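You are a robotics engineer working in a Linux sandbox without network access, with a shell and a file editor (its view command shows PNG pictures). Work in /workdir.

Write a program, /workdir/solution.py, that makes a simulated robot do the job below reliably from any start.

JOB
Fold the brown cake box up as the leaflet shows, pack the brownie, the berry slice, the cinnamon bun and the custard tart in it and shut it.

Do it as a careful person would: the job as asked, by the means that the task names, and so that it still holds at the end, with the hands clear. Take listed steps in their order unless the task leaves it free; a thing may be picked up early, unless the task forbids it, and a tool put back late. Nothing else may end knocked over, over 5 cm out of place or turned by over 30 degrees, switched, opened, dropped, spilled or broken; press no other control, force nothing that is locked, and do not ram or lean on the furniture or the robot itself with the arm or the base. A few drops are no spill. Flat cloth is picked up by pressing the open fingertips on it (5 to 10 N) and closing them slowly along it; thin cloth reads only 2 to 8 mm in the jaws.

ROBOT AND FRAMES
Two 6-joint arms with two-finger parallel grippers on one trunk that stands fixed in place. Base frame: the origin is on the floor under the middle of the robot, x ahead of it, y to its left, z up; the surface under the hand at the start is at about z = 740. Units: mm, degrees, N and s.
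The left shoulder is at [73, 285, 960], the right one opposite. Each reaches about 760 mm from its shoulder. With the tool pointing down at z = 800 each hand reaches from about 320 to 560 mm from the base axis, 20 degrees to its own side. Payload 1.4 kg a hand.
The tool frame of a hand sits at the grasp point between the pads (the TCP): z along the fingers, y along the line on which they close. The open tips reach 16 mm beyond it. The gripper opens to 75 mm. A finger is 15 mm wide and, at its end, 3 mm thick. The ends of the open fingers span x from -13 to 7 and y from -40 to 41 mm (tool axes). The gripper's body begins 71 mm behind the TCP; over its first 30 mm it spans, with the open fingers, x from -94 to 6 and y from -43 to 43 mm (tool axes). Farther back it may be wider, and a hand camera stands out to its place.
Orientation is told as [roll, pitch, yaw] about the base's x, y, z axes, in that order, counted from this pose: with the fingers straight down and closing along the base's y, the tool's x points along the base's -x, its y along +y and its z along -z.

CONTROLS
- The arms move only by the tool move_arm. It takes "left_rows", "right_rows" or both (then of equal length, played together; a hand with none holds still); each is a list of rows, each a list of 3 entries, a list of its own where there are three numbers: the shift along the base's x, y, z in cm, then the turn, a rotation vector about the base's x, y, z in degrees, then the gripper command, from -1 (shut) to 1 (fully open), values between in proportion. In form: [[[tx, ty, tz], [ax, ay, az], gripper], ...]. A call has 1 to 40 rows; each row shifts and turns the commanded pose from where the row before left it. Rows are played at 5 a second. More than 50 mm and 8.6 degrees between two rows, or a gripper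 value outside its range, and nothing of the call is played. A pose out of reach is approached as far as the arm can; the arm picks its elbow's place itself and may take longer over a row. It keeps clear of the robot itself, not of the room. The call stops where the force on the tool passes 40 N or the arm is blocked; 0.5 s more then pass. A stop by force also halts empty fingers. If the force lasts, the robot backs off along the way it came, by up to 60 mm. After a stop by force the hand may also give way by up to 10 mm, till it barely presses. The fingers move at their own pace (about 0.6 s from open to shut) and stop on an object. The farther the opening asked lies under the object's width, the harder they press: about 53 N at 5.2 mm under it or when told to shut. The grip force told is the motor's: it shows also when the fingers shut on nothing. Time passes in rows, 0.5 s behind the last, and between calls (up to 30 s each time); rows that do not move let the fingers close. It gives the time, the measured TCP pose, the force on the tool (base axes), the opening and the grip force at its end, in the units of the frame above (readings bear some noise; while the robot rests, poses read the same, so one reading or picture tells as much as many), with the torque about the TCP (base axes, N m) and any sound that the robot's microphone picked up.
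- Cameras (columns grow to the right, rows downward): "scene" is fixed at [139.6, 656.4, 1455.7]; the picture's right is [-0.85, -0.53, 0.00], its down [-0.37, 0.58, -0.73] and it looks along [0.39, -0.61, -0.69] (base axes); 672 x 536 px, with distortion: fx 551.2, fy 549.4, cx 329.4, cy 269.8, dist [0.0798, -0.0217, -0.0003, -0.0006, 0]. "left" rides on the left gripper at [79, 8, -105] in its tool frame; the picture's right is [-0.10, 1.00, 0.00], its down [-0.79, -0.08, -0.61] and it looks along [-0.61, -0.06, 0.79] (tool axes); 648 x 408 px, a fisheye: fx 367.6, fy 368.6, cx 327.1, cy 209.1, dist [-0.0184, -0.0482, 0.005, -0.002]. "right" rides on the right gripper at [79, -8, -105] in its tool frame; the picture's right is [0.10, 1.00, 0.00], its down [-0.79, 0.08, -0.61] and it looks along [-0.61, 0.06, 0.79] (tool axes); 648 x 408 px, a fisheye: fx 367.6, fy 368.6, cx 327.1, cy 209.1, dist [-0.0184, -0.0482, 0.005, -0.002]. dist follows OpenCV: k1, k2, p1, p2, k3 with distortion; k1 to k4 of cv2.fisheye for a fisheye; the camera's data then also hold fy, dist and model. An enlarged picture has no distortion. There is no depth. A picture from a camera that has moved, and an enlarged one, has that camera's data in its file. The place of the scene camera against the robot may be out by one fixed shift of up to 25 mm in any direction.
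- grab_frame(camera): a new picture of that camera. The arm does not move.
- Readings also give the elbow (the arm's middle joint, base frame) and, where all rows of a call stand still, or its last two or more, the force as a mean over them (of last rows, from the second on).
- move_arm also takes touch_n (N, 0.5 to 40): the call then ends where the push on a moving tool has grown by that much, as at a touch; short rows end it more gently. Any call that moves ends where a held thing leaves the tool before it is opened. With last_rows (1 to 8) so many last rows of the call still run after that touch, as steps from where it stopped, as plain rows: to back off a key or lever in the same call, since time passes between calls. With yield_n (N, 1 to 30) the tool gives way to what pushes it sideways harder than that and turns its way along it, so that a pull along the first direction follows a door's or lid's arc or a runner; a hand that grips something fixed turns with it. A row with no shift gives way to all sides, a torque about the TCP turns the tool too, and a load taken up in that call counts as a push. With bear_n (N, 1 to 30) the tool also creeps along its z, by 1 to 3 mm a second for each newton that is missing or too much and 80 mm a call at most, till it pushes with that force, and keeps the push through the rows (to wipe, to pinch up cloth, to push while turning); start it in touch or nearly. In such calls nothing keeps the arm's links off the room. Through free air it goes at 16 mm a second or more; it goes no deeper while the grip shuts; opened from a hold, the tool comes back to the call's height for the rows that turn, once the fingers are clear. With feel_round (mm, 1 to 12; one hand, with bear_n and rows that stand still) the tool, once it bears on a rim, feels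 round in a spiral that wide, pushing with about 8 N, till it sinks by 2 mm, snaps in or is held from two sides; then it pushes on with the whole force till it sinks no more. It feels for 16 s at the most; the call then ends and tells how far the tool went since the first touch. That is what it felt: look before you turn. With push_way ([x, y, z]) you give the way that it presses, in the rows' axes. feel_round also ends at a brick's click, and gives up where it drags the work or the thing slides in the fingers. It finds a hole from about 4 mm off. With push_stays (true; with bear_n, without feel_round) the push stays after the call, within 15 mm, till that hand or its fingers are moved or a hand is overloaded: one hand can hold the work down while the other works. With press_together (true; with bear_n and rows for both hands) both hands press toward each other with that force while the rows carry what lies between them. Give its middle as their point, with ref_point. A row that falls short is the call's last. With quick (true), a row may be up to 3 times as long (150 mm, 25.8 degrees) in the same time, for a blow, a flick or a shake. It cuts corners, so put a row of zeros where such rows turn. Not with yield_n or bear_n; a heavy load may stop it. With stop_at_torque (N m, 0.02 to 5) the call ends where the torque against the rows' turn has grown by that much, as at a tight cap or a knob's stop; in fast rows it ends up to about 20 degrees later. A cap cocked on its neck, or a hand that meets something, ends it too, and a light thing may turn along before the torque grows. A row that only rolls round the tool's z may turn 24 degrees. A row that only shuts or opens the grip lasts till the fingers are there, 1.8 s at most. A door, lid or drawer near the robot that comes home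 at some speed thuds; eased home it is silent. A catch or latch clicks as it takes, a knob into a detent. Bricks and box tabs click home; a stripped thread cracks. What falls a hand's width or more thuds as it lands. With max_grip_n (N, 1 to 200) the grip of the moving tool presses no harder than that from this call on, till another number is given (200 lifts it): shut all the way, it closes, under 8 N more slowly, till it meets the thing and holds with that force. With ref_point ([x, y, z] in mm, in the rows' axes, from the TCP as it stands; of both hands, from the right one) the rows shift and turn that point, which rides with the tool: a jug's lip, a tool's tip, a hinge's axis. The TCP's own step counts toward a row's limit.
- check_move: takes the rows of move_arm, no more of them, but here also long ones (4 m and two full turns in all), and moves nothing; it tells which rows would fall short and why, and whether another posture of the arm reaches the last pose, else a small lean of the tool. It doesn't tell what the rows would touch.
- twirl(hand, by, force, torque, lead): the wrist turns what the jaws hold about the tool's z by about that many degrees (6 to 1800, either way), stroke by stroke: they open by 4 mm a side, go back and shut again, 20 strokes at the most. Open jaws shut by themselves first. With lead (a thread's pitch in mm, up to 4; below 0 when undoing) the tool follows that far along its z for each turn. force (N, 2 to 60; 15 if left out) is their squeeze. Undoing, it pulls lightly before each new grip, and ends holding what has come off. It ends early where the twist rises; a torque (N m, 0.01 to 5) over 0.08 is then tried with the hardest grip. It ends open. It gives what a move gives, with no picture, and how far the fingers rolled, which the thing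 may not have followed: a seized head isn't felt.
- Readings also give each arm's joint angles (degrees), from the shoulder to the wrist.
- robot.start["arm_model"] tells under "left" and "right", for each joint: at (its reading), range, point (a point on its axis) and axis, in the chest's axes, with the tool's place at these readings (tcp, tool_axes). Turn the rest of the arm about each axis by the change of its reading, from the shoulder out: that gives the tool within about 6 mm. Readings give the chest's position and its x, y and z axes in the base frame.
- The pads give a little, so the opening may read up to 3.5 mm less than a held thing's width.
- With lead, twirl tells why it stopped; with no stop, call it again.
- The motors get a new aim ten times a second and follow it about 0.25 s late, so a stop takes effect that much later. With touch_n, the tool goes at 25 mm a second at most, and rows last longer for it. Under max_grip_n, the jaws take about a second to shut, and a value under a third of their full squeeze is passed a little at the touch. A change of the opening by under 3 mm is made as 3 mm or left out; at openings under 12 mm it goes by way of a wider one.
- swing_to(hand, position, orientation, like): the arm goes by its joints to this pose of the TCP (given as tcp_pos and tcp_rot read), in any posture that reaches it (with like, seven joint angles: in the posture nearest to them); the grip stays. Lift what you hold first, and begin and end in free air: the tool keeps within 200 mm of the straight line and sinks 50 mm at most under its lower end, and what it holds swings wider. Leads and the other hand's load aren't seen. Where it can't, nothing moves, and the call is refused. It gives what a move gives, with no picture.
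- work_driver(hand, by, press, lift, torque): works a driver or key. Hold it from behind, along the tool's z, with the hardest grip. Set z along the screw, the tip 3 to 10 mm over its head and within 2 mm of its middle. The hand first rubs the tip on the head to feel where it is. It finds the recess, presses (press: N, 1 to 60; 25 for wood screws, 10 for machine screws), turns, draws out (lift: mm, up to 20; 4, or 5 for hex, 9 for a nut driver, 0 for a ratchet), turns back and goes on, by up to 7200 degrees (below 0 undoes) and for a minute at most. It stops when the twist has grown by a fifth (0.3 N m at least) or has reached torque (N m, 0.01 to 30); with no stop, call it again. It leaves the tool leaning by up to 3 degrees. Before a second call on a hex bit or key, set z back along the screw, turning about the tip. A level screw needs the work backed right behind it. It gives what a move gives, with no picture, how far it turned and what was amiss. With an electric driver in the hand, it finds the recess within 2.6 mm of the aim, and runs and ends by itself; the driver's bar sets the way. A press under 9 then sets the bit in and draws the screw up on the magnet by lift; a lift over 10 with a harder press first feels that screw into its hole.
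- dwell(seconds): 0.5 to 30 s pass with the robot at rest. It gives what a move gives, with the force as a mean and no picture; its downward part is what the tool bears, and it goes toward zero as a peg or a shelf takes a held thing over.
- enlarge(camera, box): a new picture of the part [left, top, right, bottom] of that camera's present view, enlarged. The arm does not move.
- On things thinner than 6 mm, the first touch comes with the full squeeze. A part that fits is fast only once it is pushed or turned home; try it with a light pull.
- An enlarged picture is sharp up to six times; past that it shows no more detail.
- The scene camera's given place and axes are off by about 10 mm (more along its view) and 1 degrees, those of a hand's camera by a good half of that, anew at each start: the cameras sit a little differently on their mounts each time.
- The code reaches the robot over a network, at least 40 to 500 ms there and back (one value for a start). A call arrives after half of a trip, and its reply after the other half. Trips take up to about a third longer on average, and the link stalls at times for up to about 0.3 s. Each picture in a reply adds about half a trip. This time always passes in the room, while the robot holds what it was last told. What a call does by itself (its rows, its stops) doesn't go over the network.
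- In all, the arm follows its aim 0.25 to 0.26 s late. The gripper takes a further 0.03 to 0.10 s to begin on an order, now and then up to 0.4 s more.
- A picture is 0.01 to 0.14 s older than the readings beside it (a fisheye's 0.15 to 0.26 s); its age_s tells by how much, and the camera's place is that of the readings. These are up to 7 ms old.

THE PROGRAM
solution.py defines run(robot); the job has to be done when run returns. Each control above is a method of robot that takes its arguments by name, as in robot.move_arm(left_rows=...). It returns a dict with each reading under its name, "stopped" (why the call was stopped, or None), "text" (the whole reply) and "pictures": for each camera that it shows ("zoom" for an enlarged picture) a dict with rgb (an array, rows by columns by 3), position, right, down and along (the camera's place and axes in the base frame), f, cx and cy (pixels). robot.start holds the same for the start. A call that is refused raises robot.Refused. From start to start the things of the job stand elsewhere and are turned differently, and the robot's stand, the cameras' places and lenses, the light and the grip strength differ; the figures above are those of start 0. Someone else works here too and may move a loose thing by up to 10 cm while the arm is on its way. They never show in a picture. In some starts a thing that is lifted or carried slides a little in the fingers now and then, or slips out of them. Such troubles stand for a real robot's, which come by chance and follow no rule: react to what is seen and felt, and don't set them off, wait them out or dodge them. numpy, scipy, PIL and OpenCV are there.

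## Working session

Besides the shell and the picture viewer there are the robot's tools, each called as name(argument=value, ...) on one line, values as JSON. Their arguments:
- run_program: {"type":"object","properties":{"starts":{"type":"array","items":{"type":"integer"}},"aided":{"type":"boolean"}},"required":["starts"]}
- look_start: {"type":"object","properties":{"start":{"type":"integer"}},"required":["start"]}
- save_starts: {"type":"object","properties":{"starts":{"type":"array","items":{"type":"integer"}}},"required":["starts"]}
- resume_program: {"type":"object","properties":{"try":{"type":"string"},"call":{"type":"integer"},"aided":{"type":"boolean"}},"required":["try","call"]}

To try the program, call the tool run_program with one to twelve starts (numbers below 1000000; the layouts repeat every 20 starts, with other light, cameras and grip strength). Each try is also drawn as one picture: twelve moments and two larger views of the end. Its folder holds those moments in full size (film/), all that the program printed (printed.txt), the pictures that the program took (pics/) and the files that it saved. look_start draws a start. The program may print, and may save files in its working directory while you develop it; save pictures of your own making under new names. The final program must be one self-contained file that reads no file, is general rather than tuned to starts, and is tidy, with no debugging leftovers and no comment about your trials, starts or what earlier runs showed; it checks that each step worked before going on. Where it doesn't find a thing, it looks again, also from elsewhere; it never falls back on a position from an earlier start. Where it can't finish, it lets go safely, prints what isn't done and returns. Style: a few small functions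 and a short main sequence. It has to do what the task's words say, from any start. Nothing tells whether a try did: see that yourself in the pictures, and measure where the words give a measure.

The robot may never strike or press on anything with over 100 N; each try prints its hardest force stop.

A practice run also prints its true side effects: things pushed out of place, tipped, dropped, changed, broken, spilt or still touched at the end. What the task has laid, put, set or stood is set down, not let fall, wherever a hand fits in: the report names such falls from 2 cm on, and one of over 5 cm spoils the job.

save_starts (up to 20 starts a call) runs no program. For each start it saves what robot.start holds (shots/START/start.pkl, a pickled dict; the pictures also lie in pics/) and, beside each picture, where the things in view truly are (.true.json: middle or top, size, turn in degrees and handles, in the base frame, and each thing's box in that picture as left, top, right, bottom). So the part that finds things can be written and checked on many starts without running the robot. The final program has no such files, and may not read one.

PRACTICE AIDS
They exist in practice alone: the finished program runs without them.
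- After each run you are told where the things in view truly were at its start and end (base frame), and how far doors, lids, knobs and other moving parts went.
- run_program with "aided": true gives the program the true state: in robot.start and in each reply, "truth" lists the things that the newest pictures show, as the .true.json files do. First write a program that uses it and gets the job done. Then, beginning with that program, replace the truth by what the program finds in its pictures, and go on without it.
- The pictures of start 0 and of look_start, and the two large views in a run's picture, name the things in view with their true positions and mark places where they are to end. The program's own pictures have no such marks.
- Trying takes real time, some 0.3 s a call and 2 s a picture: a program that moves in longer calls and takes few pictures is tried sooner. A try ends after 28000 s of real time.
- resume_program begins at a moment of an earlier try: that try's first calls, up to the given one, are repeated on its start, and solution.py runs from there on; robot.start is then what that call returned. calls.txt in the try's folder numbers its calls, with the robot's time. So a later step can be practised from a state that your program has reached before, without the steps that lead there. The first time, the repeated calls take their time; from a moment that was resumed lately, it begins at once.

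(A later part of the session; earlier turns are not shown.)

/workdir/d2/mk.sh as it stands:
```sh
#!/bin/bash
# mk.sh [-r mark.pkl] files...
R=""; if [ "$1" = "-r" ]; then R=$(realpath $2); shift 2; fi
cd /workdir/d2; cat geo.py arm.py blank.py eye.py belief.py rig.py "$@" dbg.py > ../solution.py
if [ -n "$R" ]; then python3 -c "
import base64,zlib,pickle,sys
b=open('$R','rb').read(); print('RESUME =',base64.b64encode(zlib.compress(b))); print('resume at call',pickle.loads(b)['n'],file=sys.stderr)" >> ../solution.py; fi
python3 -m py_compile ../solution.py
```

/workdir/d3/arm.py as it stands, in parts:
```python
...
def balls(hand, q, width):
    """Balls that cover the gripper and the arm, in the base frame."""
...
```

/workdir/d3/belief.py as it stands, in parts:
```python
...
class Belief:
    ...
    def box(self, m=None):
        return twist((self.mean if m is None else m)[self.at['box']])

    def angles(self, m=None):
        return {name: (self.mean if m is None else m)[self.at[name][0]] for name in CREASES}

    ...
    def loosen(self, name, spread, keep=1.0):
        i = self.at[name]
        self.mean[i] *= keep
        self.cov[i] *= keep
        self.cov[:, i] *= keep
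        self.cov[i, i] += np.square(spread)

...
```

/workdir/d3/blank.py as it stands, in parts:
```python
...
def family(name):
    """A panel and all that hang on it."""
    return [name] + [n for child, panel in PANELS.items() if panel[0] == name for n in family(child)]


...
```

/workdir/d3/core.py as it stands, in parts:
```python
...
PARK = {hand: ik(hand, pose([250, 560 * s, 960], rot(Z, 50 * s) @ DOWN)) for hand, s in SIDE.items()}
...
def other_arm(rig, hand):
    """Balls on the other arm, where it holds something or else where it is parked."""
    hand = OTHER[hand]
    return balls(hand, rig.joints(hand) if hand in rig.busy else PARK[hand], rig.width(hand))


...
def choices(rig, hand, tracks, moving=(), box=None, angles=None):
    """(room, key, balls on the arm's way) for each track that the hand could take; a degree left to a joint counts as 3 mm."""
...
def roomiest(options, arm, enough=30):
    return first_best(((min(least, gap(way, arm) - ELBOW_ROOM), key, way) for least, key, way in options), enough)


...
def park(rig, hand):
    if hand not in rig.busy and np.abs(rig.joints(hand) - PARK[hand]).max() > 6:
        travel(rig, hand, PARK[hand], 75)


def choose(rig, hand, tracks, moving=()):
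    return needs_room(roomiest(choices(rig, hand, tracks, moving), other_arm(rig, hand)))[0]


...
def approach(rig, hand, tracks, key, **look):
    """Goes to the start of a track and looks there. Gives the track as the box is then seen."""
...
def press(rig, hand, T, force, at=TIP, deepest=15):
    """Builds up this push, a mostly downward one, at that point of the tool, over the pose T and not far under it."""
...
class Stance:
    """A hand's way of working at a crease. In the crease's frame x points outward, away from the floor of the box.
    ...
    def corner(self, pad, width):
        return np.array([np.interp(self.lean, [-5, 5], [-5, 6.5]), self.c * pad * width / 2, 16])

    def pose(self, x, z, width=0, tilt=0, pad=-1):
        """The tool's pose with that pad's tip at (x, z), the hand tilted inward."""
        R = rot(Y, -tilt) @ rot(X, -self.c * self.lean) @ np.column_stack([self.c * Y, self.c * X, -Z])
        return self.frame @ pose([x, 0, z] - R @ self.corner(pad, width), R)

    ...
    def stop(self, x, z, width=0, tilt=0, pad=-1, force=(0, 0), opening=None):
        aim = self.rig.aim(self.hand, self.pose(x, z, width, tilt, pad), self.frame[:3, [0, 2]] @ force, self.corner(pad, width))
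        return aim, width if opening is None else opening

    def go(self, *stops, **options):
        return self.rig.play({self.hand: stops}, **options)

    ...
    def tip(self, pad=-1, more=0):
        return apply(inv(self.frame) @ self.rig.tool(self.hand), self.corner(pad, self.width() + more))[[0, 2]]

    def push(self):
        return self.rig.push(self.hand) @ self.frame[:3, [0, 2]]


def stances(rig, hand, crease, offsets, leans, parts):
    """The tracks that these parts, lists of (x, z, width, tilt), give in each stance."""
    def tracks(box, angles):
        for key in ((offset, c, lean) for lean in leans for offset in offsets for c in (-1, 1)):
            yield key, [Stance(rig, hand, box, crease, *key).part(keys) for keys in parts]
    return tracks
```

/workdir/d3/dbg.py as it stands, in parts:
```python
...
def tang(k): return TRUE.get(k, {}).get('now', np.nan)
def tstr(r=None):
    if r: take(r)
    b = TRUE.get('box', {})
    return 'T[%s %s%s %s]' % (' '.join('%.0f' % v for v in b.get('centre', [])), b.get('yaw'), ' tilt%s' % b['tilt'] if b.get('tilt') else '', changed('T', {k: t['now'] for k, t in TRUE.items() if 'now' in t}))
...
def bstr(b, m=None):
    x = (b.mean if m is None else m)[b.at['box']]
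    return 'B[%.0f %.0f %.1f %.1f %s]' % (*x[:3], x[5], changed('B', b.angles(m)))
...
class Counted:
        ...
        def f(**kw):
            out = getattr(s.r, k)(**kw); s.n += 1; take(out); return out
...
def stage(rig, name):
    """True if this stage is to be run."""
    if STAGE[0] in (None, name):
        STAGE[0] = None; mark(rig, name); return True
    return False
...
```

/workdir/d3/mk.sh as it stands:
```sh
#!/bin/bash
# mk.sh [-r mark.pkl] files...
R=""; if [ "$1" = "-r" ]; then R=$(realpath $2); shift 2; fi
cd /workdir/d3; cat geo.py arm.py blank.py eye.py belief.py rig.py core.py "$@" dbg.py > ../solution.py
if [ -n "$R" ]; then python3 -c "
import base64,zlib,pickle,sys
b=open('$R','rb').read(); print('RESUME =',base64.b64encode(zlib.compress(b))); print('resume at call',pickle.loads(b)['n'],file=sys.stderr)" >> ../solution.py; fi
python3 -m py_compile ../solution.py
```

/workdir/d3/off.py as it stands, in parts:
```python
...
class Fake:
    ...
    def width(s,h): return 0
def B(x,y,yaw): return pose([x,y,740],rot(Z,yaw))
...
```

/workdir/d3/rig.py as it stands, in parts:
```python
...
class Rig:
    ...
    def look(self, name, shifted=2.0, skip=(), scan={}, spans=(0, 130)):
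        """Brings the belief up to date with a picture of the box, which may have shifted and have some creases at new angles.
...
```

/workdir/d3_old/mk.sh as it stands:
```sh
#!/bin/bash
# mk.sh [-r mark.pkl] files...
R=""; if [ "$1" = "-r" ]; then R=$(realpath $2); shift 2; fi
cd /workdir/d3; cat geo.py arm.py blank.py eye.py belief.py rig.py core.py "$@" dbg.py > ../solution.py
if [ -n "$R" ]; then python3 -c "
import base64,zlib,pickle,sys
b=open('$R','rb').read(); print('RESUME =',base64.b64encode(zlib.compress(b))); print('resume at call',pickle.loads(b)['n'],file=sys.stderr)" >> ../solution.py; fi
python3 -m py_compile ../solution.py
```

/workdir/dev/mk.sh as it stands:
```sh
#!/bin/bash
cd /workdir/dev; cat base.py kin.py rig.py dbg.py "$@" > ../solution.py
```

run_program(starts=[3,7,5,17,13,1], aided=true)

```text
start 3: the program ran to its end; ended at 94 s after 46 calls; force stops 0; side effects: none; picture: runs/067_start3/film.png
truly, at the start (base frame, mm): brown cake box middle [283.0, -35.0, 741.0], turned -13.0 degrees; brownie middle [447.0, -247.0, 759.0], turned -48.0 degrees; brown cake box inside top [284.0, -34.0, 743.0], turned -13.0 degrees; berry slice middle [503.0, -316.0, 759.0], turned -54.0 degrees; cinnamon bun middle [374.0, -307.0, 761.0], turned -31.0 degrees; custard tart middle [430.0, -374.0, 759.0], turned -51.0 degrees; brown cake box left side middle [174.0, -11.0, 741.0], turned to 0.0 degrees (shut 90.0, open 0.0); brown cake box front wall middle [258.0, -150.0, 741.0], turned to -0.0 degrees (shut 90.0, open 0.0); brown cake box right side middle [393.0, -60.0, 741.0], turned to 0.0 degrees (shut 90.0, open 0.0); brown cake box back wall middle [309.0, 79.0, 741.0], turned to -0.0 degrees (shut 90.0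, open 0.0); brown cake box wall top middle [251.0, -178.0, 741.0], turned to -0.0 degrees (shut 90.0, open 0.0); brown cake box inner wall middle [245.0, -206.0, 741.0], turned to 0.0 degrees (shut 90.0, open 0.0); brown cake box left front ear middle [148.0, -125.0, 741.0], turned to -0.0 degrees (shut 90.0, open 0.0); brown cake box right front ear middle [367.0, -174.0, 741.0], turned to -0.0 degrees (shut 90.0, open 0.0); brown cake box left back ear middle [200.0, 103.0, 741.0], turned to 0.0 degrees (shut 90.0, open 0.0); serving slate middle [439.0, -311.0, 744.0], turned -51.0 degrees
truly, at the end (base frame, mm): brown cake box middle [280.0, -31.0, 742.0], turned -13.0 degrees; brownie middle [447.0, -247.0, 759.0], turned -48.0 degrees; brown cake box inside top [281.0, -30.0, 743.0], turned -13.0 degrees; berry slice middle [503.0, -316.0, 759.0], turned -54.0 degrees; cinnamon bun middle [374.0, -307.0, 761.0], turned -31.0 degrees; brown cake box left side middle [171.0, -7.0, 742.0], turned to 0.1 degrees (shut 90.0, open 0.0); brown cake box right side middle [390.0, -56.0, 742.0], turned to 0.0 degrees (shut 90.0, open 0.0); brown cake box front wall middle [255.0, -146.0, 742.0], turned to 0.0 degrees (shut 90.0, open 0.0); brown cake box right back ear middle [415.0, 58.0, 742.0], turned to 0.0 degrees (shut 90.0, open 0.0); brown cake box left front ear middle [145.0, -122.0, 742.0], turned to 0.0 degrees (shut 90.0, open 0.0); brown cake box wall top middle [249.0, -174.0, 742.0], turned to -0.0 degrees (shut 90.0, open 0.0); brown cake box back wall middle [306.0, 83.0, 741.0], turned to -0.0 degrees (shut 90.0, open 0.0); brown cake box inner wall middle [242.0, -202.0, 742.0], turned to -0.0 degrees (shut 90.0, open 0.0); brown cake box left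 back ear middle [196.0, 107.0, 742.0], turned to 0.0 degrees (shut 90.0, open 0.0); brown cake box right front ear middle [364.0, -171.0, 742.0], turned to 0.0 degrees (shut 90.0, open 0.0); brown cake box right lid wing middle [430.0, 173.0, 741.0], turned to -0.0 degrees (shut 90.0, open 0.0)
truly, parts that move: brown cake box left side turns from 90 (shut) to 0 (open) degrees: 0 at the start, 0 to 0.1 on the way, 0.1 at the end; brown cake box front wall turns from 90 (shut) to 0 (open) degrees: -0 at the start, -0 to -0 on the way, 0 at the end; brown cake box right side turns from 90 (shut) to 0 (open) degrees: 0 at the start, 0 to 3.2 on the way, 0 at the end; brown cake box back wall turns from 90 (shut) to 0 (open) degrees: -0 at the start, -0 to -0 on the way, -0 at the end; brown cake box wall top turns from 90 (shut) to 0 (open) degrees: -0 at the start, -0 to -0 on the way, -0 at the end; brown cake box inner wall turns from 90 (shut) to 0 (open) degrees: 0 at the start, 0 to 0 on the way, -0 at the end; brown cake box left front ear turns from 90 (shut) to 0 (open) degrees: -0 at the start, -0 to -0 on the way, 0 at the end; brown cake box right front ear turns from 90 (shut) to 0 (open) degrees: -0 at the start, -0 to -0 on the way, 0 at the end
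== mark a call 0 0s T[283 -35 741 -13.0 ]
True True False B[281 -31 739.9 -13.7 ]
  room 7 (30, -1, -20) (30, -70, 25, 0)
  pin [-68.  16.  -1.] w0.0/44 F [  2.   9. -30.] T[284 -35 741 -13.0 ]
  low -0.4 [ -0.1 -16. ] [44.1 -1.2] [ -7.4 -11.6] 0 | 16:3 [-10.    1.3] 32:-0 [-2.5  1.3] 64:-0 [-1.6  0.8] 152:-0 [ 1.1 -0.3] 153:-0 [ 0.8 -0.1] ears 0
  True B[277 -36 740.8 -12.6 side+=21 ear+-=-10 ear++=-10] T[280 -32 742 -13.0 ]
  room 5 (30, -1, -20) (30, -70, 50, 0)
  pin [-65.  18.   1.] w0.0/43 F [  1.   5. -26.] T[280 -32 741 -13.0 ]
  low 0.0 [ 1.  -1.3] [14.6  4.3] [-2.9 -5.4] -0 | 30:-0 [-1.4  0.9] 46:-0 [-1.7  1.6] 78:-0 [-2.8  0.7] 150:-0 [ 1.9 -0.7] 153:-0 [-0.4 -1.7] ears 0
  True B[277 -35 740.5 -12.3 side+=7] T[280 -31 742 -13.0 ]
== mark b call 46 94s T[280 -31 742 -13.0 ]

start 7: the program ran to its end; ended at 99 s after 47 calls; force stops 0; side effects: none; picture: runs/067_start7/film.png
truly, at the start (base frame, mm): brown cake box middle [458.0, 45.0, 741.0], turned -2.0 degrees; brownie middle [534.0, -316.0, 759.0], turned -176.0 degrees; brown cake box inside top [458.0, 47.0, 743.0], turned -2.0 degrees; berry slice middle [445.0, -317.0, 759.0], turned 178.0 degrees; cinnamon bun middle [533.0, -222.0, 761.0], turned -159.0 degrees; custard tart middle [445.0, -224.0, 759.0], turned -179.0 degrees; brown cake box left side middle [346.0, 49.0, 741.0], turned to 0.0 degrees (shut 90.0, open 0.0); brown cake box left front ear middle [343.0, -69.0, 741.0], turned to -0.0 degrees (shut 90.0, open 0.0); brown cake box left back ear middle [350.0, 165.0, 741.0], turned to 0.0 degrees (shut 90.0, open 0.0); brown cake box front wall middle [455.0, -72.0, 741.0], turned to -0.0 degrees (shut 90.0, open 0.0); brown cake box wall top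 middle [454.0, -101.0, 741.0], turned to -0.0 degrees (shut 90.0, open 0.0); brown cake box back wall middle [462.0, 163.0, 741.0], turned to -0.0 degrees (shut 90.0, open 0.0); brown cake box inner wall middle [453.0, -129.0, 741.0], turned to 0.0 degrees (shut 90.0, open 0.0); brown cake box left lid wing middle [363.0, 281.0, 741.0], turned to 0.0 degrees (shut 90.0, open 0.0); brown cake box right side middle [570.0, 42.0, 741.0], turned to 0.0 degrees (shut 90.0, open 0.0); brown cake box right front ear middle [567.0, -75.0, 741.0], turned to -0.0 degrees (shut 90.0, open 0.0)
truly, at the end (base frame, mm): brown cake box middle [456.0, 34.0, 741.0], turned -2.0 degrees; brownie middle [534.0, -316.0, 759.0], turned -176.0 degrees; brown cake box inside top [456.0, 36.0, 743.0], turned -2.0 degrees; berry slice middle [445.0, -317.0, 759.0], turned 178.0 degrees; cinnamon bun middle [533.0, -222.0, 761.0], turned -159.0 degrees; custard tart middle [445.0, -224.0, 759.0], turned -179.0 degrees; brown cake box right side middle [568.0, 29.0, 742.0], turned to 0.1 degrees (shut 90.0, open 0.0); brown cake box right front ear middle [563.0, -88.0, 742.0], turned to 0.1 degrees (shut 90.0, open 0.0); brown cake box front wall middle [451.0, -83.0, 742.0], turned to 0.0 degrees (shut 90.0, open 0.0); brown cake box left side middle [344.0, 38.0, 742.0], turned to 0.0 degrees (shut 90.0, open 0.0); brown cake box wall top middle [450.0, -112.0, 742.0], turned to -0.0 degrees (shut 90.0, open 0.0); brown cake box left back ear middle [349.0, 155.0, 742.0], turned to 0.0 degrees (shut 90.0, open 0.0); brown cake box inner wall middle [449.0, -141.0, 742.0], turned to -0.0 degrees (shut 90.0, open 0.0); brown cake box right back ear middle [573.0, 146.0, 742.0], turned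 to 0.1 degrees (shut 90.0, open 0.0); brown cake box back wall middle [461.0, 151.0, 741.0], turned to -0.0 degrees (shut 90.0, open 0.0); brown cake box left front ear middle [339.0, -79.0, 742.0], turned to 0.0 degrees (shut 90.0, open 0.0)
truly, parts that move: brown cake box left side turns from 90 (shut) to 0 (open) degrees: 0 at the start, 0 to 8.9 on the way, 0 at the end; brown cake box left front ear turns from 90 (shut) to 0 (open) degrees: -0 at the start, -0 to -0 on the way, 0 at the end; brown cake box left back ear turns from 90 (shut) to 0 (open) degrees: 0 at the start, 0 to 0 on the way, 0 at the end; brown cake box front wall turns from 90 (shut) to 0 (open) degrees: -0 at the start, -0 to 0.1 on the way, 0 at the end; brown cake box wall top turns from 90 (shut) to 0 (open) degrees: -0 at the start, -0 to -0 on the way, -0 at the end; brown cake box back wall turns from 90 (shut) to 0 (open) degrees: -0 at the start, -0 to -0 on the way, -0 at the end; brown cake box inner wall turns from 90 (shut) to 0 (open) degrees: 0 at the start, 0 to 0 on the way, -0 at the end; brown cake box left lid wing turns from 90 (shut) to 0 (open) degrees: 0 at the start, 0 to 0 on the way, 0 at the end
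== mark a call 0 0s T[458 45 741 -2.0 ]
True True True B[457 41 739.9 -2.3 ]
  room 16 (30, -1, 30) (55, 70, 50, -90)
  pin [57. 30. -7.] w0.0/41 F [ -4.   7. -25.] T[458 45 741 -2.0 ]
  low 0.6 [ -0.4 -21.7] [47.8  0.3] [ -8.4 -12.7] -0 | 16:9 [-9.8  3.2] 32:0 [2.1 0.2] 64:0 [-1.5  0.3] 152:0 [-0.  -0.6] 153:0 [ 0.5 -1.3] ears 0
  True B[455 34 739.8 -1.9 side-=24 ear--=-5 ear-+=-10] T[458 40 741 -2.0 ]
  room 14 (30, -1, 30) (55, 70, 50, -90)
  pin [58. 25. -9.] w0.0/42 F [ -2.   8. -26.] T[458 40 741 -2.0 ]
  low 0.0 [-0.7 -1.3] [-2.8 29.4] [-0.5 -0.3] 0 | 41:0 [-0.9  1.3] 57:0 [-0.5 -0.1] 89:0 [-1.1  0.2] 153:0 [-0.1 -0.6] 153:0 [ 0.5 -1.4] ears 0
  True B[454 31 740.0 -2.1 side-=28] T[456 34 741 -2.0 ]
== mark b call 47 98s T[456 34 741 -2.0 ]

start 5: the program ran to its end; ended at 90 s after 47 calls; force stops 0; side effects: none; picture: runs/067_start5/film.png
truly, at the start (base frame, mm): brown cake box middle [423.0, 240.0, 741.0], turned 2.0 degrees; brownie middle [516.0, -66.0, 759.0], turned -34.0 degrees; brown cake box inside top [423.0, 242.0, 743.0], turned 2.0 degrees; berry slice middle [587.0, -119.0, 759.0], turned -40.0 degrees; cinnamon bun middle [459.0, -141.0, 761.0], turned -17.0 degrees; custard tart middle [530.0, -193.0, 759.0], turned -37.0 degrees; brown cake box left side middle [311.0, 237.0, 741.0], turned to 0.0 degrees (shut 90.0, open 0.0); brown cake box left front ear middle [315.0, 120.0, 741.0], turned to -0.0 degrees (shut 90.0, open 0.0); brown cake box front wall middle [427.0, 123.0, 741.0], turned to -0.0 degrees (shut 90.0, open 0.0); brown cake box wall top middle [427.0, 94.0, 741.0], turned to -0.0 degrees (shut 90.0, open 0.0); brown cake box inner wall middle [428.0, 66.0, 741.0], turned to 0.0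 degrees (shut 90.0, open 0.0); brown cake box left back ear middle [308.0, 354.0, 741.0], turned to 0.0 degrees (shut 90.0, open 0.0); brown cake box back wall middle [420.0, 358.0, 741.0], turned to -0.0 degrees (shut 90.0, open 0.0); brown cake box right side middle [535.0, 243.0, 741.0], turned to 0.0 degrees (shut 90.0, open 0.0); brown cake box right front ear middle [538.0, 126.0, 741.0], turned to -0.0 degrees (shut 90.0, open 0.0); brown cake box right back ear middle [532.0, 360.0, 741.0], turned to 0.0 degrees (shut 90.0, open 0.0)
truly, at the end (base frame, mm): brown cake box middle [429.0, 219.0, 742.0], turned 1.0 degrees; brownie middle [516.0, -66.0, 759.0], turned -34.0 degrees; brown cake box inside top [429.0, 221.0, 743.0], turned 1.0 degrees; berry slice middle [587.0, -119.0, 759.0], turned -40.0 degrees; brown cake box left front ear middle [318.0, 100.0, 742.0], turned to 0.0 degrees (shut 90.0, open 0.0); brown cake box front wall middle [430.0, 102.0, 742.0], turned to 0.0 degrees (shut 90.0, open 0.0); brown cake box wall top middle [431.0, 73.0, 742.0], turned to 0.0 degrees (shut 90.0, open 0.0); brown cake box left side middle [317.0, 218.0, 742.0], turned to 0.0 degrees (shut 90.0, open 0.0); brown cake box right side middle [541.0, 220.0, 742.0], turned to 0.0 degrees (shut 90.0, open 0.0); brown cake box inner wall middle [431.0, 44.0, 742.0], turned to 0.0 degrees (shut 90.0, open 0.0); brown cake box right front ear middle [542.0, 103.0, 742.0], turned to 0.0 degrees (shut 90.0, open 0.0); brown cake box right back ear middle [540.0, 337.0, 742.0], turned to 0.0 degrees (shut 90.0, open 0.0); leaflet middle [749.0, 246.0, 873.0], turned -91.0 degrees; brown cake box left back ear middle [316.0, 335.0, 742.0], turned to 0.0 degrees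 (shut 90.0, open 0.0); brown cake box back wall middle [428.0, 336.0, 742.0], turned to -0.0 degrees (shut 90.0, open 0.0); brown cake box right lid wing middle [529.0, 453.0, 742.0], turned to 0.0 degrees (shut 90.0, open 0.0)
truly, parts that move: brown cake box left side turns from 90 (shut) to 0 (open) degrees: 0 at the start, 0 to 0 on the way, 0 at the end; brown cake box left front ear turns from 90 (shut) to 0 (open) degrees: -0 at the start, -0 to -0 on the way, 0 at the end; brown cake box front wall turns from 90 (shut) to 0 (open) degrees: -0 at the start, -0 to -0 on the way, 0 at the end; brown cake box wall top turns from 90 (shut) to 0 (open) degrees: -0 at the start, -0 to -0 on the way, 0 at the end; brown cake box inner wall turns from 90 (shut) to 0 (open) degrees: 0 at the start, 0 to 0 on the way, 0 at the end; brown cake box left back ear turns from 90 (shut) to 0 (open) degrees: 0 at the start, 0 to 0 on the way, 0 at the end; brown cake box back wall turns from 90 (shut) to 0 (open) degrees: -0 at the start, -0 to -0 on the way, -0 at the end; brown cake box right side turns from 90 (shut) to 0 (open) degrees: 0 at the start, 0 to 4.8 on the way, 0 at the end
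== mark a call 0 0s T[423 240 741 2.0 ]
True True True B[430 242 740.4 1.4 ]
  room 30 (-30, -1, -20) (45, -45, 0, 90)
  pin [-40. -39. -11.] w0.0/39 F [  9.   5. -25.] T[436 249 741 1.0 ]
  low 0.8 [ -1.9 -13.6] [47.1 -0. ] [-4.4 -5.4] 0 | 16:5 [-12.1   0.4] 32:0 [-1.9  0.8] 64:0 [-2.5  0.6] 152:0 [ 2.  -0.4] 153:0 [ 0.8 -0.3] ears 0
  True B[428 230 740.6 1.1 side+=13 ear+-=-4 ear++=-10] T[428 233 741 1.0 ]
  room 29 (-30, -1, -20) (45, -45, 0, 90)
  pin [-43. -43. -17.] w0.0/38 F [  8.   4. -25.] T[441 243 741 1.0 ]
  low 0.0 [-0.1 -1. ] [24.4  3.8] [-6.1 -6. ] -0 | 25:-0 [-2.9  0.5] 41:-0 [-4.3  0.9] 73:-0 [-3.3  1. ] 153:-0 [ 3.  -0.3] 153:-0 [ 0.4 -1. ] ears 0
  True B[429 216 741.1 0.6 side+=11] T[429 219 742 1.0 ]
== mark b call 47 90s T[429 219 742 1.0 ]

start 17: the program ran to its end; ended at 107 s after 50 calls; force stops 0; side effects: none; picture: runs/067_start17/film.png
truly, at the start (base frame, mm): brown cake box middle [431.0, 277.0, 741.0], turned -25.0 degrees; brownie middle [533.0, -55.0, 759.0], turned -95.0 degrees; brown cake box inside top [432.0, 279.0, 743.0], turned -25.0 degrees; berry slice middle [521.0, -144.0, 759.0], turned -101.0 degrees; cinnamon bun middle [440.0, -43.0, 761.0], turned -78.0 degrees; custard tart middle [429.0, -130.0, 759.0], turned -98.0 degrees; brown cake box front wall middle [383.0, 171.0, 741.0], turned to -0.0 degrees (shut 90.0, open 0.0); brown cake box wall top middle [371.0, 144.0, 741.0], turned to -0.0 degrees (shut 90.0, open 0.0); brown cake box inner wall middle [359.0, 118.0, 741.0], turned to 0.0 degrees (shut 90.0, open 0.0); brown cake box left front ear middle [281.0, 217.0, 741.0], turned to -0.0 degrees (shut 90.0, open 0.0); brown cake box left side middle [329.0, 324.0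, 741.0], turned to 0.0 degrees (shut 90.0, open 0.0); brown cake box right front ear middle [485.0, 124.0, 741.0], turned to -0.0 degrees (shut 90.0, open 0.0); brown cake box right side middle [533.0, 231.0, 741.0], turned to 0.0 degrees (shut 90.0, open 0.0); brown cake box back wall middle [480.0, 384.0, 741.0], turned to -0.0 degrees (shut 90.0, open 0.0); brown cake box left back ear middle [378.0, 430.0, 741.0], turned to 0.0 degrees (shut 90.0, open 0.0); brown cake box right back ear middle [582.0, 337.0, 741.0], turned to 0.0 degrees (shut 90.0, open 0.0)
truly, at the end (base frame, mm): brown cake box middle [425.0, 262.0, 742.0], turned -25.0 degrees; brownie middle [533.0, -55.0, 759.0], turned -95.0 degrees; brown cake box inside top [426.0, 263.0, 743.0], turned -25.0 degrees; berry slice middle [521.0, -144.0, 759.0], turned -101.0 degrees; cinnamon bun middle [440.0, -43.0, 761.0], turned -78.0 degrees; custard tart middle [429.0, -130.0, 759.0], turned -98.0 degrees; brown cake box right front ear middle [477.0, 108.0, 742.0], turned to 0.0 degrees (shut 90.0, open 0.0); brown cake box front wall middle [376.0, 155.0, 742.0], turned to 0.0 degrees (shut 90.0, open 0.0); brown cake box wall top middle [364.0, 129.0, 742.0], turned to -0.0 degrees (shut 90.0, open 0.0); brown cake box right side middle [527.0, 214.0, 742.0], turned to 0.2 degrees (shut 90.0, open 0.0); brown cake box inner wall middle [352.0, 103.0, 742.0], turned to -0.0 degrees (shut 90.0, open 0.0); brown cake box left side middle [324.0, 309.0, 742.0], turned to 0.0 degrees (shut 90.0, open 0.0); brown cake box left front ear middle [274.0, 203.0, 742.0], turned to 0.0 degrees (shut 90.0, open 0.0); brown cake box left back ear middle [373.0, 415.0, 742.0], turned to 0.0 degrees (shut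 90.0, open 0.0); brown cake box right back ear middle [576.0, 320.0, 742.0], turned to 0.1 degrees (shut 90.0, open 0.0); brown cake box back wall middle [475.0, 368.0, 742.0], turned to -0.0 degrees (shut 90.0, open 0.0)
truly, parts that move: brown cake box front wall turns from 90 (shut) to 0 (open) degrees: -0 at the start, -0 to -0 on the way, 0 at the end; brown cake box wall top turns from 90 (shut) to 0 (open) degrees: -0 at the start, -0 to -0 on the way, -0 at the end; brown cake box inner wall turns from 90 (shut) to 0 (open) degrees: 0 at the start, 0 to 0 on the way, -0 at the end; brown cake box left front ear turns from 90 (shut) to 0 (open) degrees: -0 at the start, -0 to -0 on the way, 0 at the end; brown cake box left side turns from 90 (shut) to 0 (open) degrees: 0 at the start, 0 to 12.6 on the way, 0 at the end; brown cake box right front ear turns from 90 (shut) to 0 (open) degrees: -0 at the start, -0 to -0 on the way, 0 at the end; brown cake box right side turns from 90 (shut) to 0 (open) degrees: 0 at the start, 0 to 0.2 on the way, 0.2 at the end; brown cake box back wall turns from 90 (shut) to 0 (open) degrees: -0 at the start, -0 to -0 on the way, -0 at the end
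== mark a call 0 0s T[431 277 741 -25.0 ]
True True True B[436 272 740.0 -24.7 ]
  room 27 (-30, 1, -10) (55, 70, 25, -90)
  pin [ 59. -33. -12.] w0.0/43 F [ -4.   8. -25.] T[431 278 741 -25.0 ]
  low 0.7 [  0.1 -15.3] [47.7  0.4] [-8.4 -4.1] -0 | 16:12 [-9.5  4. ] 32:0 [-1.   1.6] 64:0 [-1.1  0.8] 152:0 [-0.1 -0.8] 153:0 [ 0.2 -1.8] ears 0
  True B[437 270 740.3 -24.5 side-=8 ear--=-10 ear-+=-10] T[429 270 742 -25.0 ]
  room 27 (-30, 1, -10) (55, 70, 25, -90)
  pin [ 59. -31. -14.] w0.0/44 F [ -4.   8. -26.] T[429 271 741 -25.0 ]
  low 0.6 [-1.3 -9.1] [47.1  1.3] [-12.    0.2] 1 | 20:13 [-10.1   3.9] 36:0 [0.8 0.4] 68:0 [-2.1  0.4] 152:0 [-2.  -0.9] 153:0 [ 0.  -1.1] ears 0
  True B[434 262 740.5 -24.5 side-=10] T[425 262 742 -25.0 ]
== mark b call 50 107s T[425 262 742 -25.0 ]

start 13: the program ran to its end; ended at 104 s after 48 calls; force stops 0; side effects: none; picture: runs/067_start13/film.png
truly, at the start (base frame, mm): brown cake box middle [431.0, 239.0, 741.0], turned 26.0 degrees; brownie middle [615.0, -184.0, 759.0], turned 179.0 degrees; brown cake box inside top [430.0, 240.0, 743.0], turned 26.0 degrees; berry slice middle [526.0, -178.0, 759.0], turned 173.0 degrees; cinnamon bun middle [621.0, -90.0, 761.0], turned -164.0 degrees; custard tart middle [533.0, -86.0, 759.0], turned 176.0 degrees; brown cake box left front ear middle [382.0, 84.0, 741.0], turned to -0.0 degrees (shut 90.0, open 0.0); brown cake box left side middle [330.0, 189.0, 741.0], turned to 0.0 degrees (shut 90.0, open 0.0); brown cake box front wall middle [482.0, 133.0, 741.0], turned to -0.0 degrees (shut 90.0, open 0.0); brown cake box wall top middle [495.0, 108.0, 741.0], turned to -0.0 degrees (shut 90.0, open 0.0); brown cake box left back ear middle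 [279.0, 294.0, 741.0], turned to 0.0 degrees (shut 90.0, open 0.0); brown cake box inner wall middle [508.0, 82.0, 741.0], turned to -0.0 degrees (shut 90.0, open 0.0); brown cake box back wall middle [379.0, 344.0, 741.0], turned to -0.0 degrees (shut 90.0, open 0.0); brown cake box right front ear middle [583.0, 182.0, 741.0], turned to -0.0 degrees (shut 90.0, open 0.0); brown cake box right side middle [532.0, 288.0, 741.0], turned to 0.0 degrees (shut 90.0, open 0.0); brown cake box left lid wing middle [237.0, 403.0, 741.0], turned to 0.0 degrees (shut 90.0, open 0.0)
truly, at the end (base frame, mm): brown cake box middle [428.0, 227.0, 742.0], turned 25.0 degrees; brownie middle [615.0, -184.0, 759.0], turned 179.0 degrees; brown cake box inside top [427.0, 228.0, 743.0], turned 25.0 degrees; berry slice middle [526.0, -178.0, 759.0], turned 173.0 degrees; cinnamon bun middle [621.0, -90.0, 761.0], turned -164.0 degrees; custard tart middle [533.0, -86.0, 759.0], turned 176.0 degrees; brown cake box left side middle [326.0, 179.0, 742.0], turned to 0.5 degrees (shut 90.0, open 0.0); brown cake box left front ear middle [376.0, 73.0, 742.0], turned to 0.8 degrees (shut 90.0, open 0.0); brown cake box right side middle [530.0, 274.0, 742.0], turned to 0.1 degrees (shut 90.0, open 0.0); brown cake box front wall middle [478.0, 121.0, 742.0], turned to 0.2 degrees (shut 90.0, open 0.0); brown cake box right front ear middle [579.0, 168.0, 742.0], turned to 0.0 degrees (shut 90.0, open 0.0); brown cake box wall top middle [490.0, 95.0, 742.0], turned to -0.1 degrees (shut 90.0, open 0.0); brown cake box left back ear middle [277.0, 285.0, 742.0], turned to 0.2 degrees (shut 90.0, open 0.0); brown cake box right back ear middle [480.0, 380.0, 742.0], turned to 0.3 degrees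 (shut 90.0, open 0.0); brown cake box inner wall middle [502.0, 69.0, 742.0], turned to -0.1 degrees (shut 90.0, open 0.0); brown cake box back wall middle [378.0, 333.0, 742.0], turned to 0.0 degrees (shut 90.0, open 0.0)
truly, parts that move: brown cake box left front ear turns from 90 (shut) to 0 (open) degrees: -0 at the start, -0 to 0.8 on the way, 0.8 at the end; brown cake box left side turns from 90 (shut) to 0 (open) degrees: 0 at the start, 0 to 9.5 on the way, 0.5 at the end; brown cake box front wall turns from 90 (shut) to 0 (open) degrees: -0 at the start, -0 to 1.9 on the way, 0.2 at the end; brown cake box wall top turns from 90 (shut) to 0 (open) degrees: -0 at the start, -0.1 to -0 on the way, -0.1 at the end; brown cake box left back ear turns from 90 (shut) to 0 (open) degrees: 0 at the start, 0 to 0.2 on the way, 0.2 at the end; brown cake box inner wall turns from 90 (shut) to 0 (open) degrees: -0 at the start, -0.1 to -0 on the way, -0.1 at the end; brown cake box back wall turns from 90 (shut) to 0 (open) degrees: -0 at the start, -0 to 1.7 on the way, 0 at the end; brown cake box right front ear turns from 90 (shut) to 0 (open) degrees: -0 at the start, -0 to 0.7 on the way, 0 at the end
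== mark a call 0 0s T[431 239 741 26.0 ]
True True True B[442 241 740.8 26.5 ]
  room 26 (-30, 1, 20) (30, -70, 0, -90)
  pin [-69. -36.  -9.] w0.0/41 F [  8.   6. -25.] T[437 250 742 27.0 ]
  low 1.7 [  3.5 -10.6] [45.9 -0.1] [-9.6 -8.7] -0 | 16:1 [-11.2   1.4] 32:3 [-8.1  1. ] 64:5 [-9.6  0.8] 152:0 [ 3.2 -0.9] 153:0 [1. 0.] ears 0
  True B[433 228 742.5 25.7 side+=8 ear+-=-3 ear++=-10] T[430 235 742 26.0 ]
  room 30 (-30, 1, 20) (30, -70, 0, -90)
  pin [-69. -37. -14.] w0.0/42 F [  9.   5. -28.] T[436 245 741 27.0 ]
  low 1.1 [  2.  -14.8] [47.1 -0.5] [ -9.5 -10.6] 0 | 18:2 [-10.1   1.5] 34:4 [-7.7  0.6] 66:6 [-9.7  0.4] 150:0 [ 3.  -1.3] 153:0 [-0.9 -0.3] ears 0
  True B[431 221 742.6 24.8 ear+-=-6] T[428 227 742 25.0 ]
== mark b call 48 104s T[428 227 742 25.0 ]

start 1: the program ran to its end; ended at 96 s after 47 calls; force stops 1, the hardest at 43 N; side effects: none; picture: runs/067_start1/film.png
truly, at the start (base frame, mm): brown cake box middle [342.0, 42.0, 741.0], turned 4.0 degrees; brownie middle [450.0, -200.0, 759.0], turned 31.0 degrees; brown cake box inside top [342.0, 44.0, 743.0], turned 4.0 degrees; berry slice middle [529.0, -158.0, 759.0], turned 25.0 degrees; cinnamon bun middle [495.0, -283.0, 761.0], turned 48.0 degrees; custard tart middle [572.0, -240.0, 759.0], turned 28.0 degrees; brown cake box back wall middle [334.0, 159.0, 741.0], turned to -0.0 degrees (shut 90.0, open 0.0); brown cake box left side middle [230.0, 34.0, 741.0], turned to -0.0 degrees (shut 90.0, open 0.0); brown cake box left back ear middle [222.0, 151.0, 741.0], turned to 0.0 degrees (shut 90.0, open 0.0); brown cake box right side middle [454.0, 50.0, 741.0], turned to 0.0 degrees (shut 90.0, open 0.0); brown cake box right back ear middle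 [445.0, 167.0, 741.0], turned to 0.0 degrees (shut 90.0, open 0.0); brown cake box front wall middle [351.0, -75.0, 741.0], turned to -0.0 degrees (shut 90.0, open 0.0); brown cake box lid middle [326.0, 271.0, 741.0], turned to 0.0 degrees (shut 90.0, open 0.0); brown cake box left front ear middle [239.0, -83.0, 741.0], turned to -0.0 degrees (shut 90.0, open 0.0); brown cake box wall top middle [353.0, -104.0, 741.0], turned to -0.0 degrees (shut 90.0, open 0.0); brown cake box right front ear middle [463.0, -67.0, 741.0], turned to -0.0 degrees (shut 90.0, open 0.0)
truly, at the end (base frame, mm): brown cake box middle [329.0, 39.0, 742.0], turned 9.0 degrees; brownie middle [450.0, -200.0, 759.0], turned 31.0 degrees; brown cake box inside top [329.0, 40.0, 743.0], turned 9.0 degrees; berry slice middle [529.0, -158.0, 759.0], turned 25.0 degrees; cinnamon bun middle [495.0, -283.0, 761.0], turned 48.0 degrees; custard tart middle [572.0, -240.0, 759.0], turned 28.0 degrees; brown cake box left front ear middle [237.0, -95.0, 742.0], turned to 0.4 degrees (shut 90.0, open 0.0); brown cake box left side middle [219.0, 21.0, 742.0], turned to 0.6 degrees (shut 90.0, open 0.0); brown cake box right side middle [440.0, 56.0, 742.0], turned to -0.3 degrees (shut 90.0, open 0.0); brown cake box front wall middle [347.0, -77.0, 742.0], turned to 0.5 degrees (shut 90.0, open 0.0); brown cake box wall top middle [352.0, -106.0, 742.0], turned to -0.0 degrees (shut 90.0, open 0.0); brown cake box right front ear middle [458.0, -60.0, 742.0], turned to 0.2 degrees (shut 90.0, open 0.0); brown cake box inner wall middle [356.0, -134.0, 742.0], turned to -0.0 degrees (shut 90.0, open 0.0); brown cake box right back ear middle [422.0, 171.0, 742.0], turned to 0.0 degrees (shut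 90.0, open 0.0); brown cake box left back ear middle [201.0, 137.0, 742.0], turned to 0.0 degrees (shut 90.0, open 0.0); brown cake box back wall middle [311.0, 155.0, 742.0], turned to -0.0 degrees (shut 90.0, open 0.0)
truly, parts that move: brown cake box back wall turns from 90 (shut) to 0 (open) degrees: -0 at the start, -0.3 to -0 on the way, -0 at the end; brown cake box left side turns from 90 (shut) to 0 (open) degrees: -0 at the start, -0 to 1.9 on the way, 0.6 at the end; brown cake box left back ear turns from 90 (shut) to 0 (open) degrees: 0 at the start, 0 to 0 on the way, 0 at the end; brown cake box right side turns from 90 (shut) to 0 (open) degrees: 0 at the start, -0.5 to 10.1 on the way, -0.3 at the end; brown cake box right back ear turns from 90 (shut) to 0 (open) degrees: 0 at the start, 0 to 0 on the way, 0 at the end; brown cake box front wall turns from 90 (shut) to 0 (open) degrees: -0 at the start, -0 to 0.5 on the way, 0.5 at the end; brown cake box lid turns from 90 (shut) to 0 (open) degrees: 0 at the start, 0 to 0 on the way, 0 at the end; brown cake box left front ear turns from 90 (shut) to 0 (open) degrees: -0 at the start, -0 to 0.4 on the way, 0.4 at the end
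== mark a call 0 0s T[342 42 741 4.0 ]
True True True B[338 45 739.9 4.8 ]
  room 22 (-60, 1, 30) (45, -70, 25, 0)
  pin [-64. -65.   2.] w0.0/36 F [ 10.   7. -27.] T[347 50 742 5.0 ]
  low 0.1 [  2.5 -13.8] [51.7 -2.2] [ -9.2 -11.9] 0 | 16:-0 [-10.1   0.4] 32:1 [-0.2  1.5] 64:1 [-2.5  0.4] 152:1 [-0.4 -1. ] 153:1 [ 2.4 -0.8] ears -0
  True B[323 23 740.4 8.3 side+=5 ear+-=-3 ear++=-10] T[325 31 742 8.0 ]
  room 23 (-30, 1, 30) (45, -70, 25, 0)
  pin [-67. -36.   0.] w0.0/36 F [  9.   9. -32.] T[329 37 741 8.0 ]
  low 0.0 [  3.  -16.7] [47.2 -1. ] [ -7.8 -10.5] 1 | 17:6 [-9.6  2.7] 33:10 [-8.6  3. ]   ! 83 ['stopped in row 7: the force at 43 N']
65:-0 [ 2.3 -0.3] 149:-0 [ 2.5 -0.2] 153:-0 [-1.4 -0.7] ears 0
  True B[327 30 740.1 9.7 side+=1 ear+-=-0] T[329 39 742 9.0 ]
== mark b call 47 96s T[329 39 742 9.0 ]
```

```bash
cd /workdir
cat > d3/sides.py <<'E'


# ---------------------------------------------------------------- the side walls

BITE = [[(-30, 85, 75, 0)], [(-18, 3, 75, -4), (-18, 3, 55, 40), (-52, 3, 75, 0), (-52, 3, 30, 34)]]


def side_tracks(rig, s):
    return stances(rig, 'left', ('side', s), (0, -35, 35), (10, 20, 0, -10, 30), BITE)


def lean_on(hand, inside, tilt):
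    """Brings the inner fingertip down on the floor of the box, that far inside the crease."""
    hand.go(hand.stop(-inside, 60, 75, tilt), hand.stop(-inside, 16, 75, tilt), hand.stop(-inside, 6, 75, tilt), step=15, max_grip_n=200)
    press(hand.rig, hand.hand, hand.pose(-inside, 3, 75, tilt), -PRESS * Z, hand.corner(-1, 75), deepest=10)
    return hand.tip()


def open_up(hand, tilt):
    """Lets a bitten wall spring back, the inner fingertip still holding the box, and lifts the hand."""
    at, widths = hand.tip(-1, 6), [*np.arange(hand.width(), 75, 8), 75, 75]
    hand.go(*[hand.stop(*at, width + 6, tilt, force=(0, -5), opening=lag) for width, lag in zip(widths[1:], widths)],
            hand.stop(at[0], at[1] + 12, 81, 12, opening=75), hand.stop(*BITE[0][0]), step=20, max_grip_n=200)


def raise_side(hand, inside, name):
    """The outer pad takes the wall's edge, and the hand tilts about the inner fingertip."""
    at, tilt = lean_on(hand, inside, -4.5), 0
    s = '  raise %.0f: %s %s ' % (inside, at, hand.push())
    hand.go(*[hand.stop(*at, max(75 - 2 * i, 69), 0.6 * i - 4.5, force=(0, -PRESS), opening=0) for i in range(1, 11)], max_grip_n=GRIP)
    s += 'w%.0f/%.0f a%.0f |' % (hand.width(), hand.rig.last['left_gripper_force'], tang(name))
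    for tilts in ((4, 8, 13, 18), (24, 30), (40,), (40,), (40,)):
        if hand.width() > 8:
            at, tilt = hand.tip(-1, 6), tilts[-1]
            hand.go(*[hand.stop(*at, hand.width() + 6, t, force=(-BIAS, -PRESS), opening=0) for t in tilts], step=30)
            s += ' %.0f(%.0f,%.0f;%.0f,%.0f)' % (tang(name), hand.tip()[0], hand.width(), *hand.push())
    open_up(hand, tilt)
    print(s, 'rest %.0f' % tang(name))


def bend_side(hand, inside, most, name):
    """The outer fingertip bends a standing wall down toward the inner one, as far as that angle."""
    at = lean_on(hand, inside, 1)
    last = inside * np.sin(np.radians(most)) / np.sin(np.radians(most - 34))
    s = '  bend %.0f: %s %s last %.0f ' % (inside, at, hand.push(), last)
    hand.go(hand.stop(*at, 75, 34, force=(0, -PRESS)), turn=6); s += ' %.0f' % tang(name)
    for widths in np.array_split(np.arange(72, last - 3, -3), 2):
        at = hand.tip()
        hand.go(*[hand.stop(*at, width, 34, force=(0, -PRESS)) for width in widths], max_grip_n=30, wait=1)
        s += ' %.0f(%.0f,%.0f/%.0f;%.0f,%.0f)' % (tang(name), hand.tip()[0], hand.width(), hand.rig.last['left_gripper_force'], *hand.push())
    s += ' ears %.0f' % tang(('ear', name[1], 1))
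    open_up(hand, 34)
    print(s, 'rest %.0f' % tang(name), '%.0f' % tang(('ear', name[1], 1)))


def fold_side(rig, s):
    belief, name, most, tracks = rig.belief, ('side', s), 152, side_tracks(rig, s)
    key = choose(rig, 'left', tracks, family(name))
    approach(rig, 'left', tracks, key, shifted=5)
    for _ in range(7):
        hand, angle = Stance(rig, 'left', belief.box(), name, *key), belief.angles()[name]
        if angle > 87:
            return
        inside = 18 if angle < 40 else min(52, 66 - 51 * np.cos(np.radians(angle - 5)))
        if angle > 55:
            bend_side(hand, inside, most, name)
            most += 3
            for t in (-1, 1):
                belief.loosen(('ear', s, t), 8)
        else:
            raise_side(hand, inside, name)
        print('   ', rig.look('left', shifted=6, scan={name: range(0, 105, 7)}), bstr(belief), tstr())


PRESS, BIAS, GRIP = 28, 4, 15
E
cat > tmp/p7.py <<'E'
import os; os.environ['MODS']='geo arm blank eye belief rig core sides'
exec(open('d3/off.py').read())
L=[(326,50,-36),(342,42,4),(469,113,15),(283,-35,-13),(300,149,22),(423,240,2),(374,293,-22),(458,45,-2),(421,246,-10),(364,199,18),(368,164,2),(282,141,-10),(398,190,-8),(431,239,26),(407,114,32),(407,178,9),(338,130,-20),(431,277,-25),(376,256,8),(423,152,28)]
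L+= [(x,y,a) for x in (380,410) for y in (150,250) for a in (-20,0,20)]
for i,l in enumerate(L):
    rig=Fake(); box=B(*l); out=[]; t=time.time()
    for s in (-1,1):
        out.append('%4.0f %-14s'%roomiest(choices(rig,'left',side_tracks(rig,s),family(('side',s)),box),balls('right',PARK['right'],0),40)[:2])
    print('%2d %-15s'%(i,l),' | '.join(out),end='\n' if i%2 else ' || ')
E
python3 tmp/p7.py
```

```text
 0 (326, 50, -36)    29 (35, 1, -10)   |   37 (0, -1, 10)    ||  1 (342, 42, 4)      10 (-35, -1, 0)   |   37 (0, 1, 10)    
 2 (469, 113, 15)    37 (35, -1, 20)   |   35 (0, 1, 30)     ||  3 (283, -35, -13)  -35 (35, -1, 30)   |   37 (0, 1, 10)    
 4 (300, 149, 22)    -5 (-35, -1, -10) |   37 (0, 1, 10)     ||  5 (423, 240, 2)     35 (-35, -1, 30)  |   37 (-35, -1, 10) 
 6 (374, 293, -22)   37 (0, 1, 10)     |   37 (0, -1, 10)    ||  7 (458, 45, -2)     12 (35, -1, 30)   | -inf None          
 8 (421, 246, -10)   31 (35, -1, -10)  |   37 (35, 1, 10)    ||  9 (364, 199, 18)    37 (-35, -1, 10)  |   37 (0, 1, 10)    
10 (368, 164, 2)     34 (-35, -1, 0)   |   37 (-35, 1, 10)   || 11 (282, 141, -10)  -40 (-35, -1, 10)  |   35 (0, 1, 0)     
12 (398, 190, -8)    37 (-35, -1, 20)  |   37 (0, -1, 10)    || 13 (431, 239, 26)    37 (0, -1, 10)    |   37 (0, 1, 10)    
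14 (407, 114, 32)    37 (0, -1, 10)    |   37 (35, 1, 10)    || 15 (407, 178, 9)     37 (0, -1, 10)    |   37 (0, 1, 10)    
16 (338, 130, -20)   30 (35, 1, -10)   |   37 (-35, 1, 10)   || 17 (431, 277, -25)   37 (-35, 1, 20)   |   37 (35, -1, 10)  
18 (376, 256, 8)     37 (0, -1, 10)    |   37 (0, -1, 10)    || 19 (423, 152, 28)    37 (35, -1, 10)   |   37 (-35, 1, 10)  
20 (380, 150, -20)   35 (-35, -1, 30)  |   37 (-35, -1, 10)  || 21 (380, 150, 0)     37 (35, -1, 10)   |   37 (0, 1, 10)    
22 (380, 150, 20)    37 (-35, -1, 10)  |   37 (0, 1, 10)     || 23 (380, 250, -20)   37 (0, 1, 10)     |   37 (0, -1, 10)   
24 (380, 250, 0)     37 (0, 1, 10)     |   37 (0, -1, 10)    || 25 (380, 250, 20)    37 (35, -1, 10)   |   37 (0, 1, 10)    
26 (410, 150, -20)   22 (-35, 1, -10)  |   37 (35, -1, 10)   || 27 (410, 150, 0)     37 (-35, -1, 20)  |   37 (-35, 1, 10)  
28 (410, 150, 20)    37 (0, -1, 10)    |   37 (0, 1, 10)     || 29 (410, 250, -20)   37 (0, 1, 20)     |   37 (0, 1, 10)    
30 (410, 250, 0)     37 (-35, -1, 20)  |   37 (35, 1, 10)    || 31 (410, 250, 20)    37 (-35, -1, 10)  |   37 (0, 1, 10)    
```

```bash
cd /workdir && cat > d3/e2.py <<'E'


def trial(rig):
    if stage(rig, 'a'):
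        print(rig.look('left', spans=(250,)), rig.look('scene', shifted=0), end=' ')
        park(rig, 'left'); park(rig, 'right')
        print(rig.look('scene', shifted=0), bstr(rig.belief))
        for s in (1, -1):
            if roomiest(choices(rig, 'left', side_tracks(rig, s)), other_arm(rig, 'left'))[0] > 10:
                fold_side(rig, s)
    stage(rig, 'b')
E
d3/mk.sh sides.py e2.py
```

```text
(no output)
```

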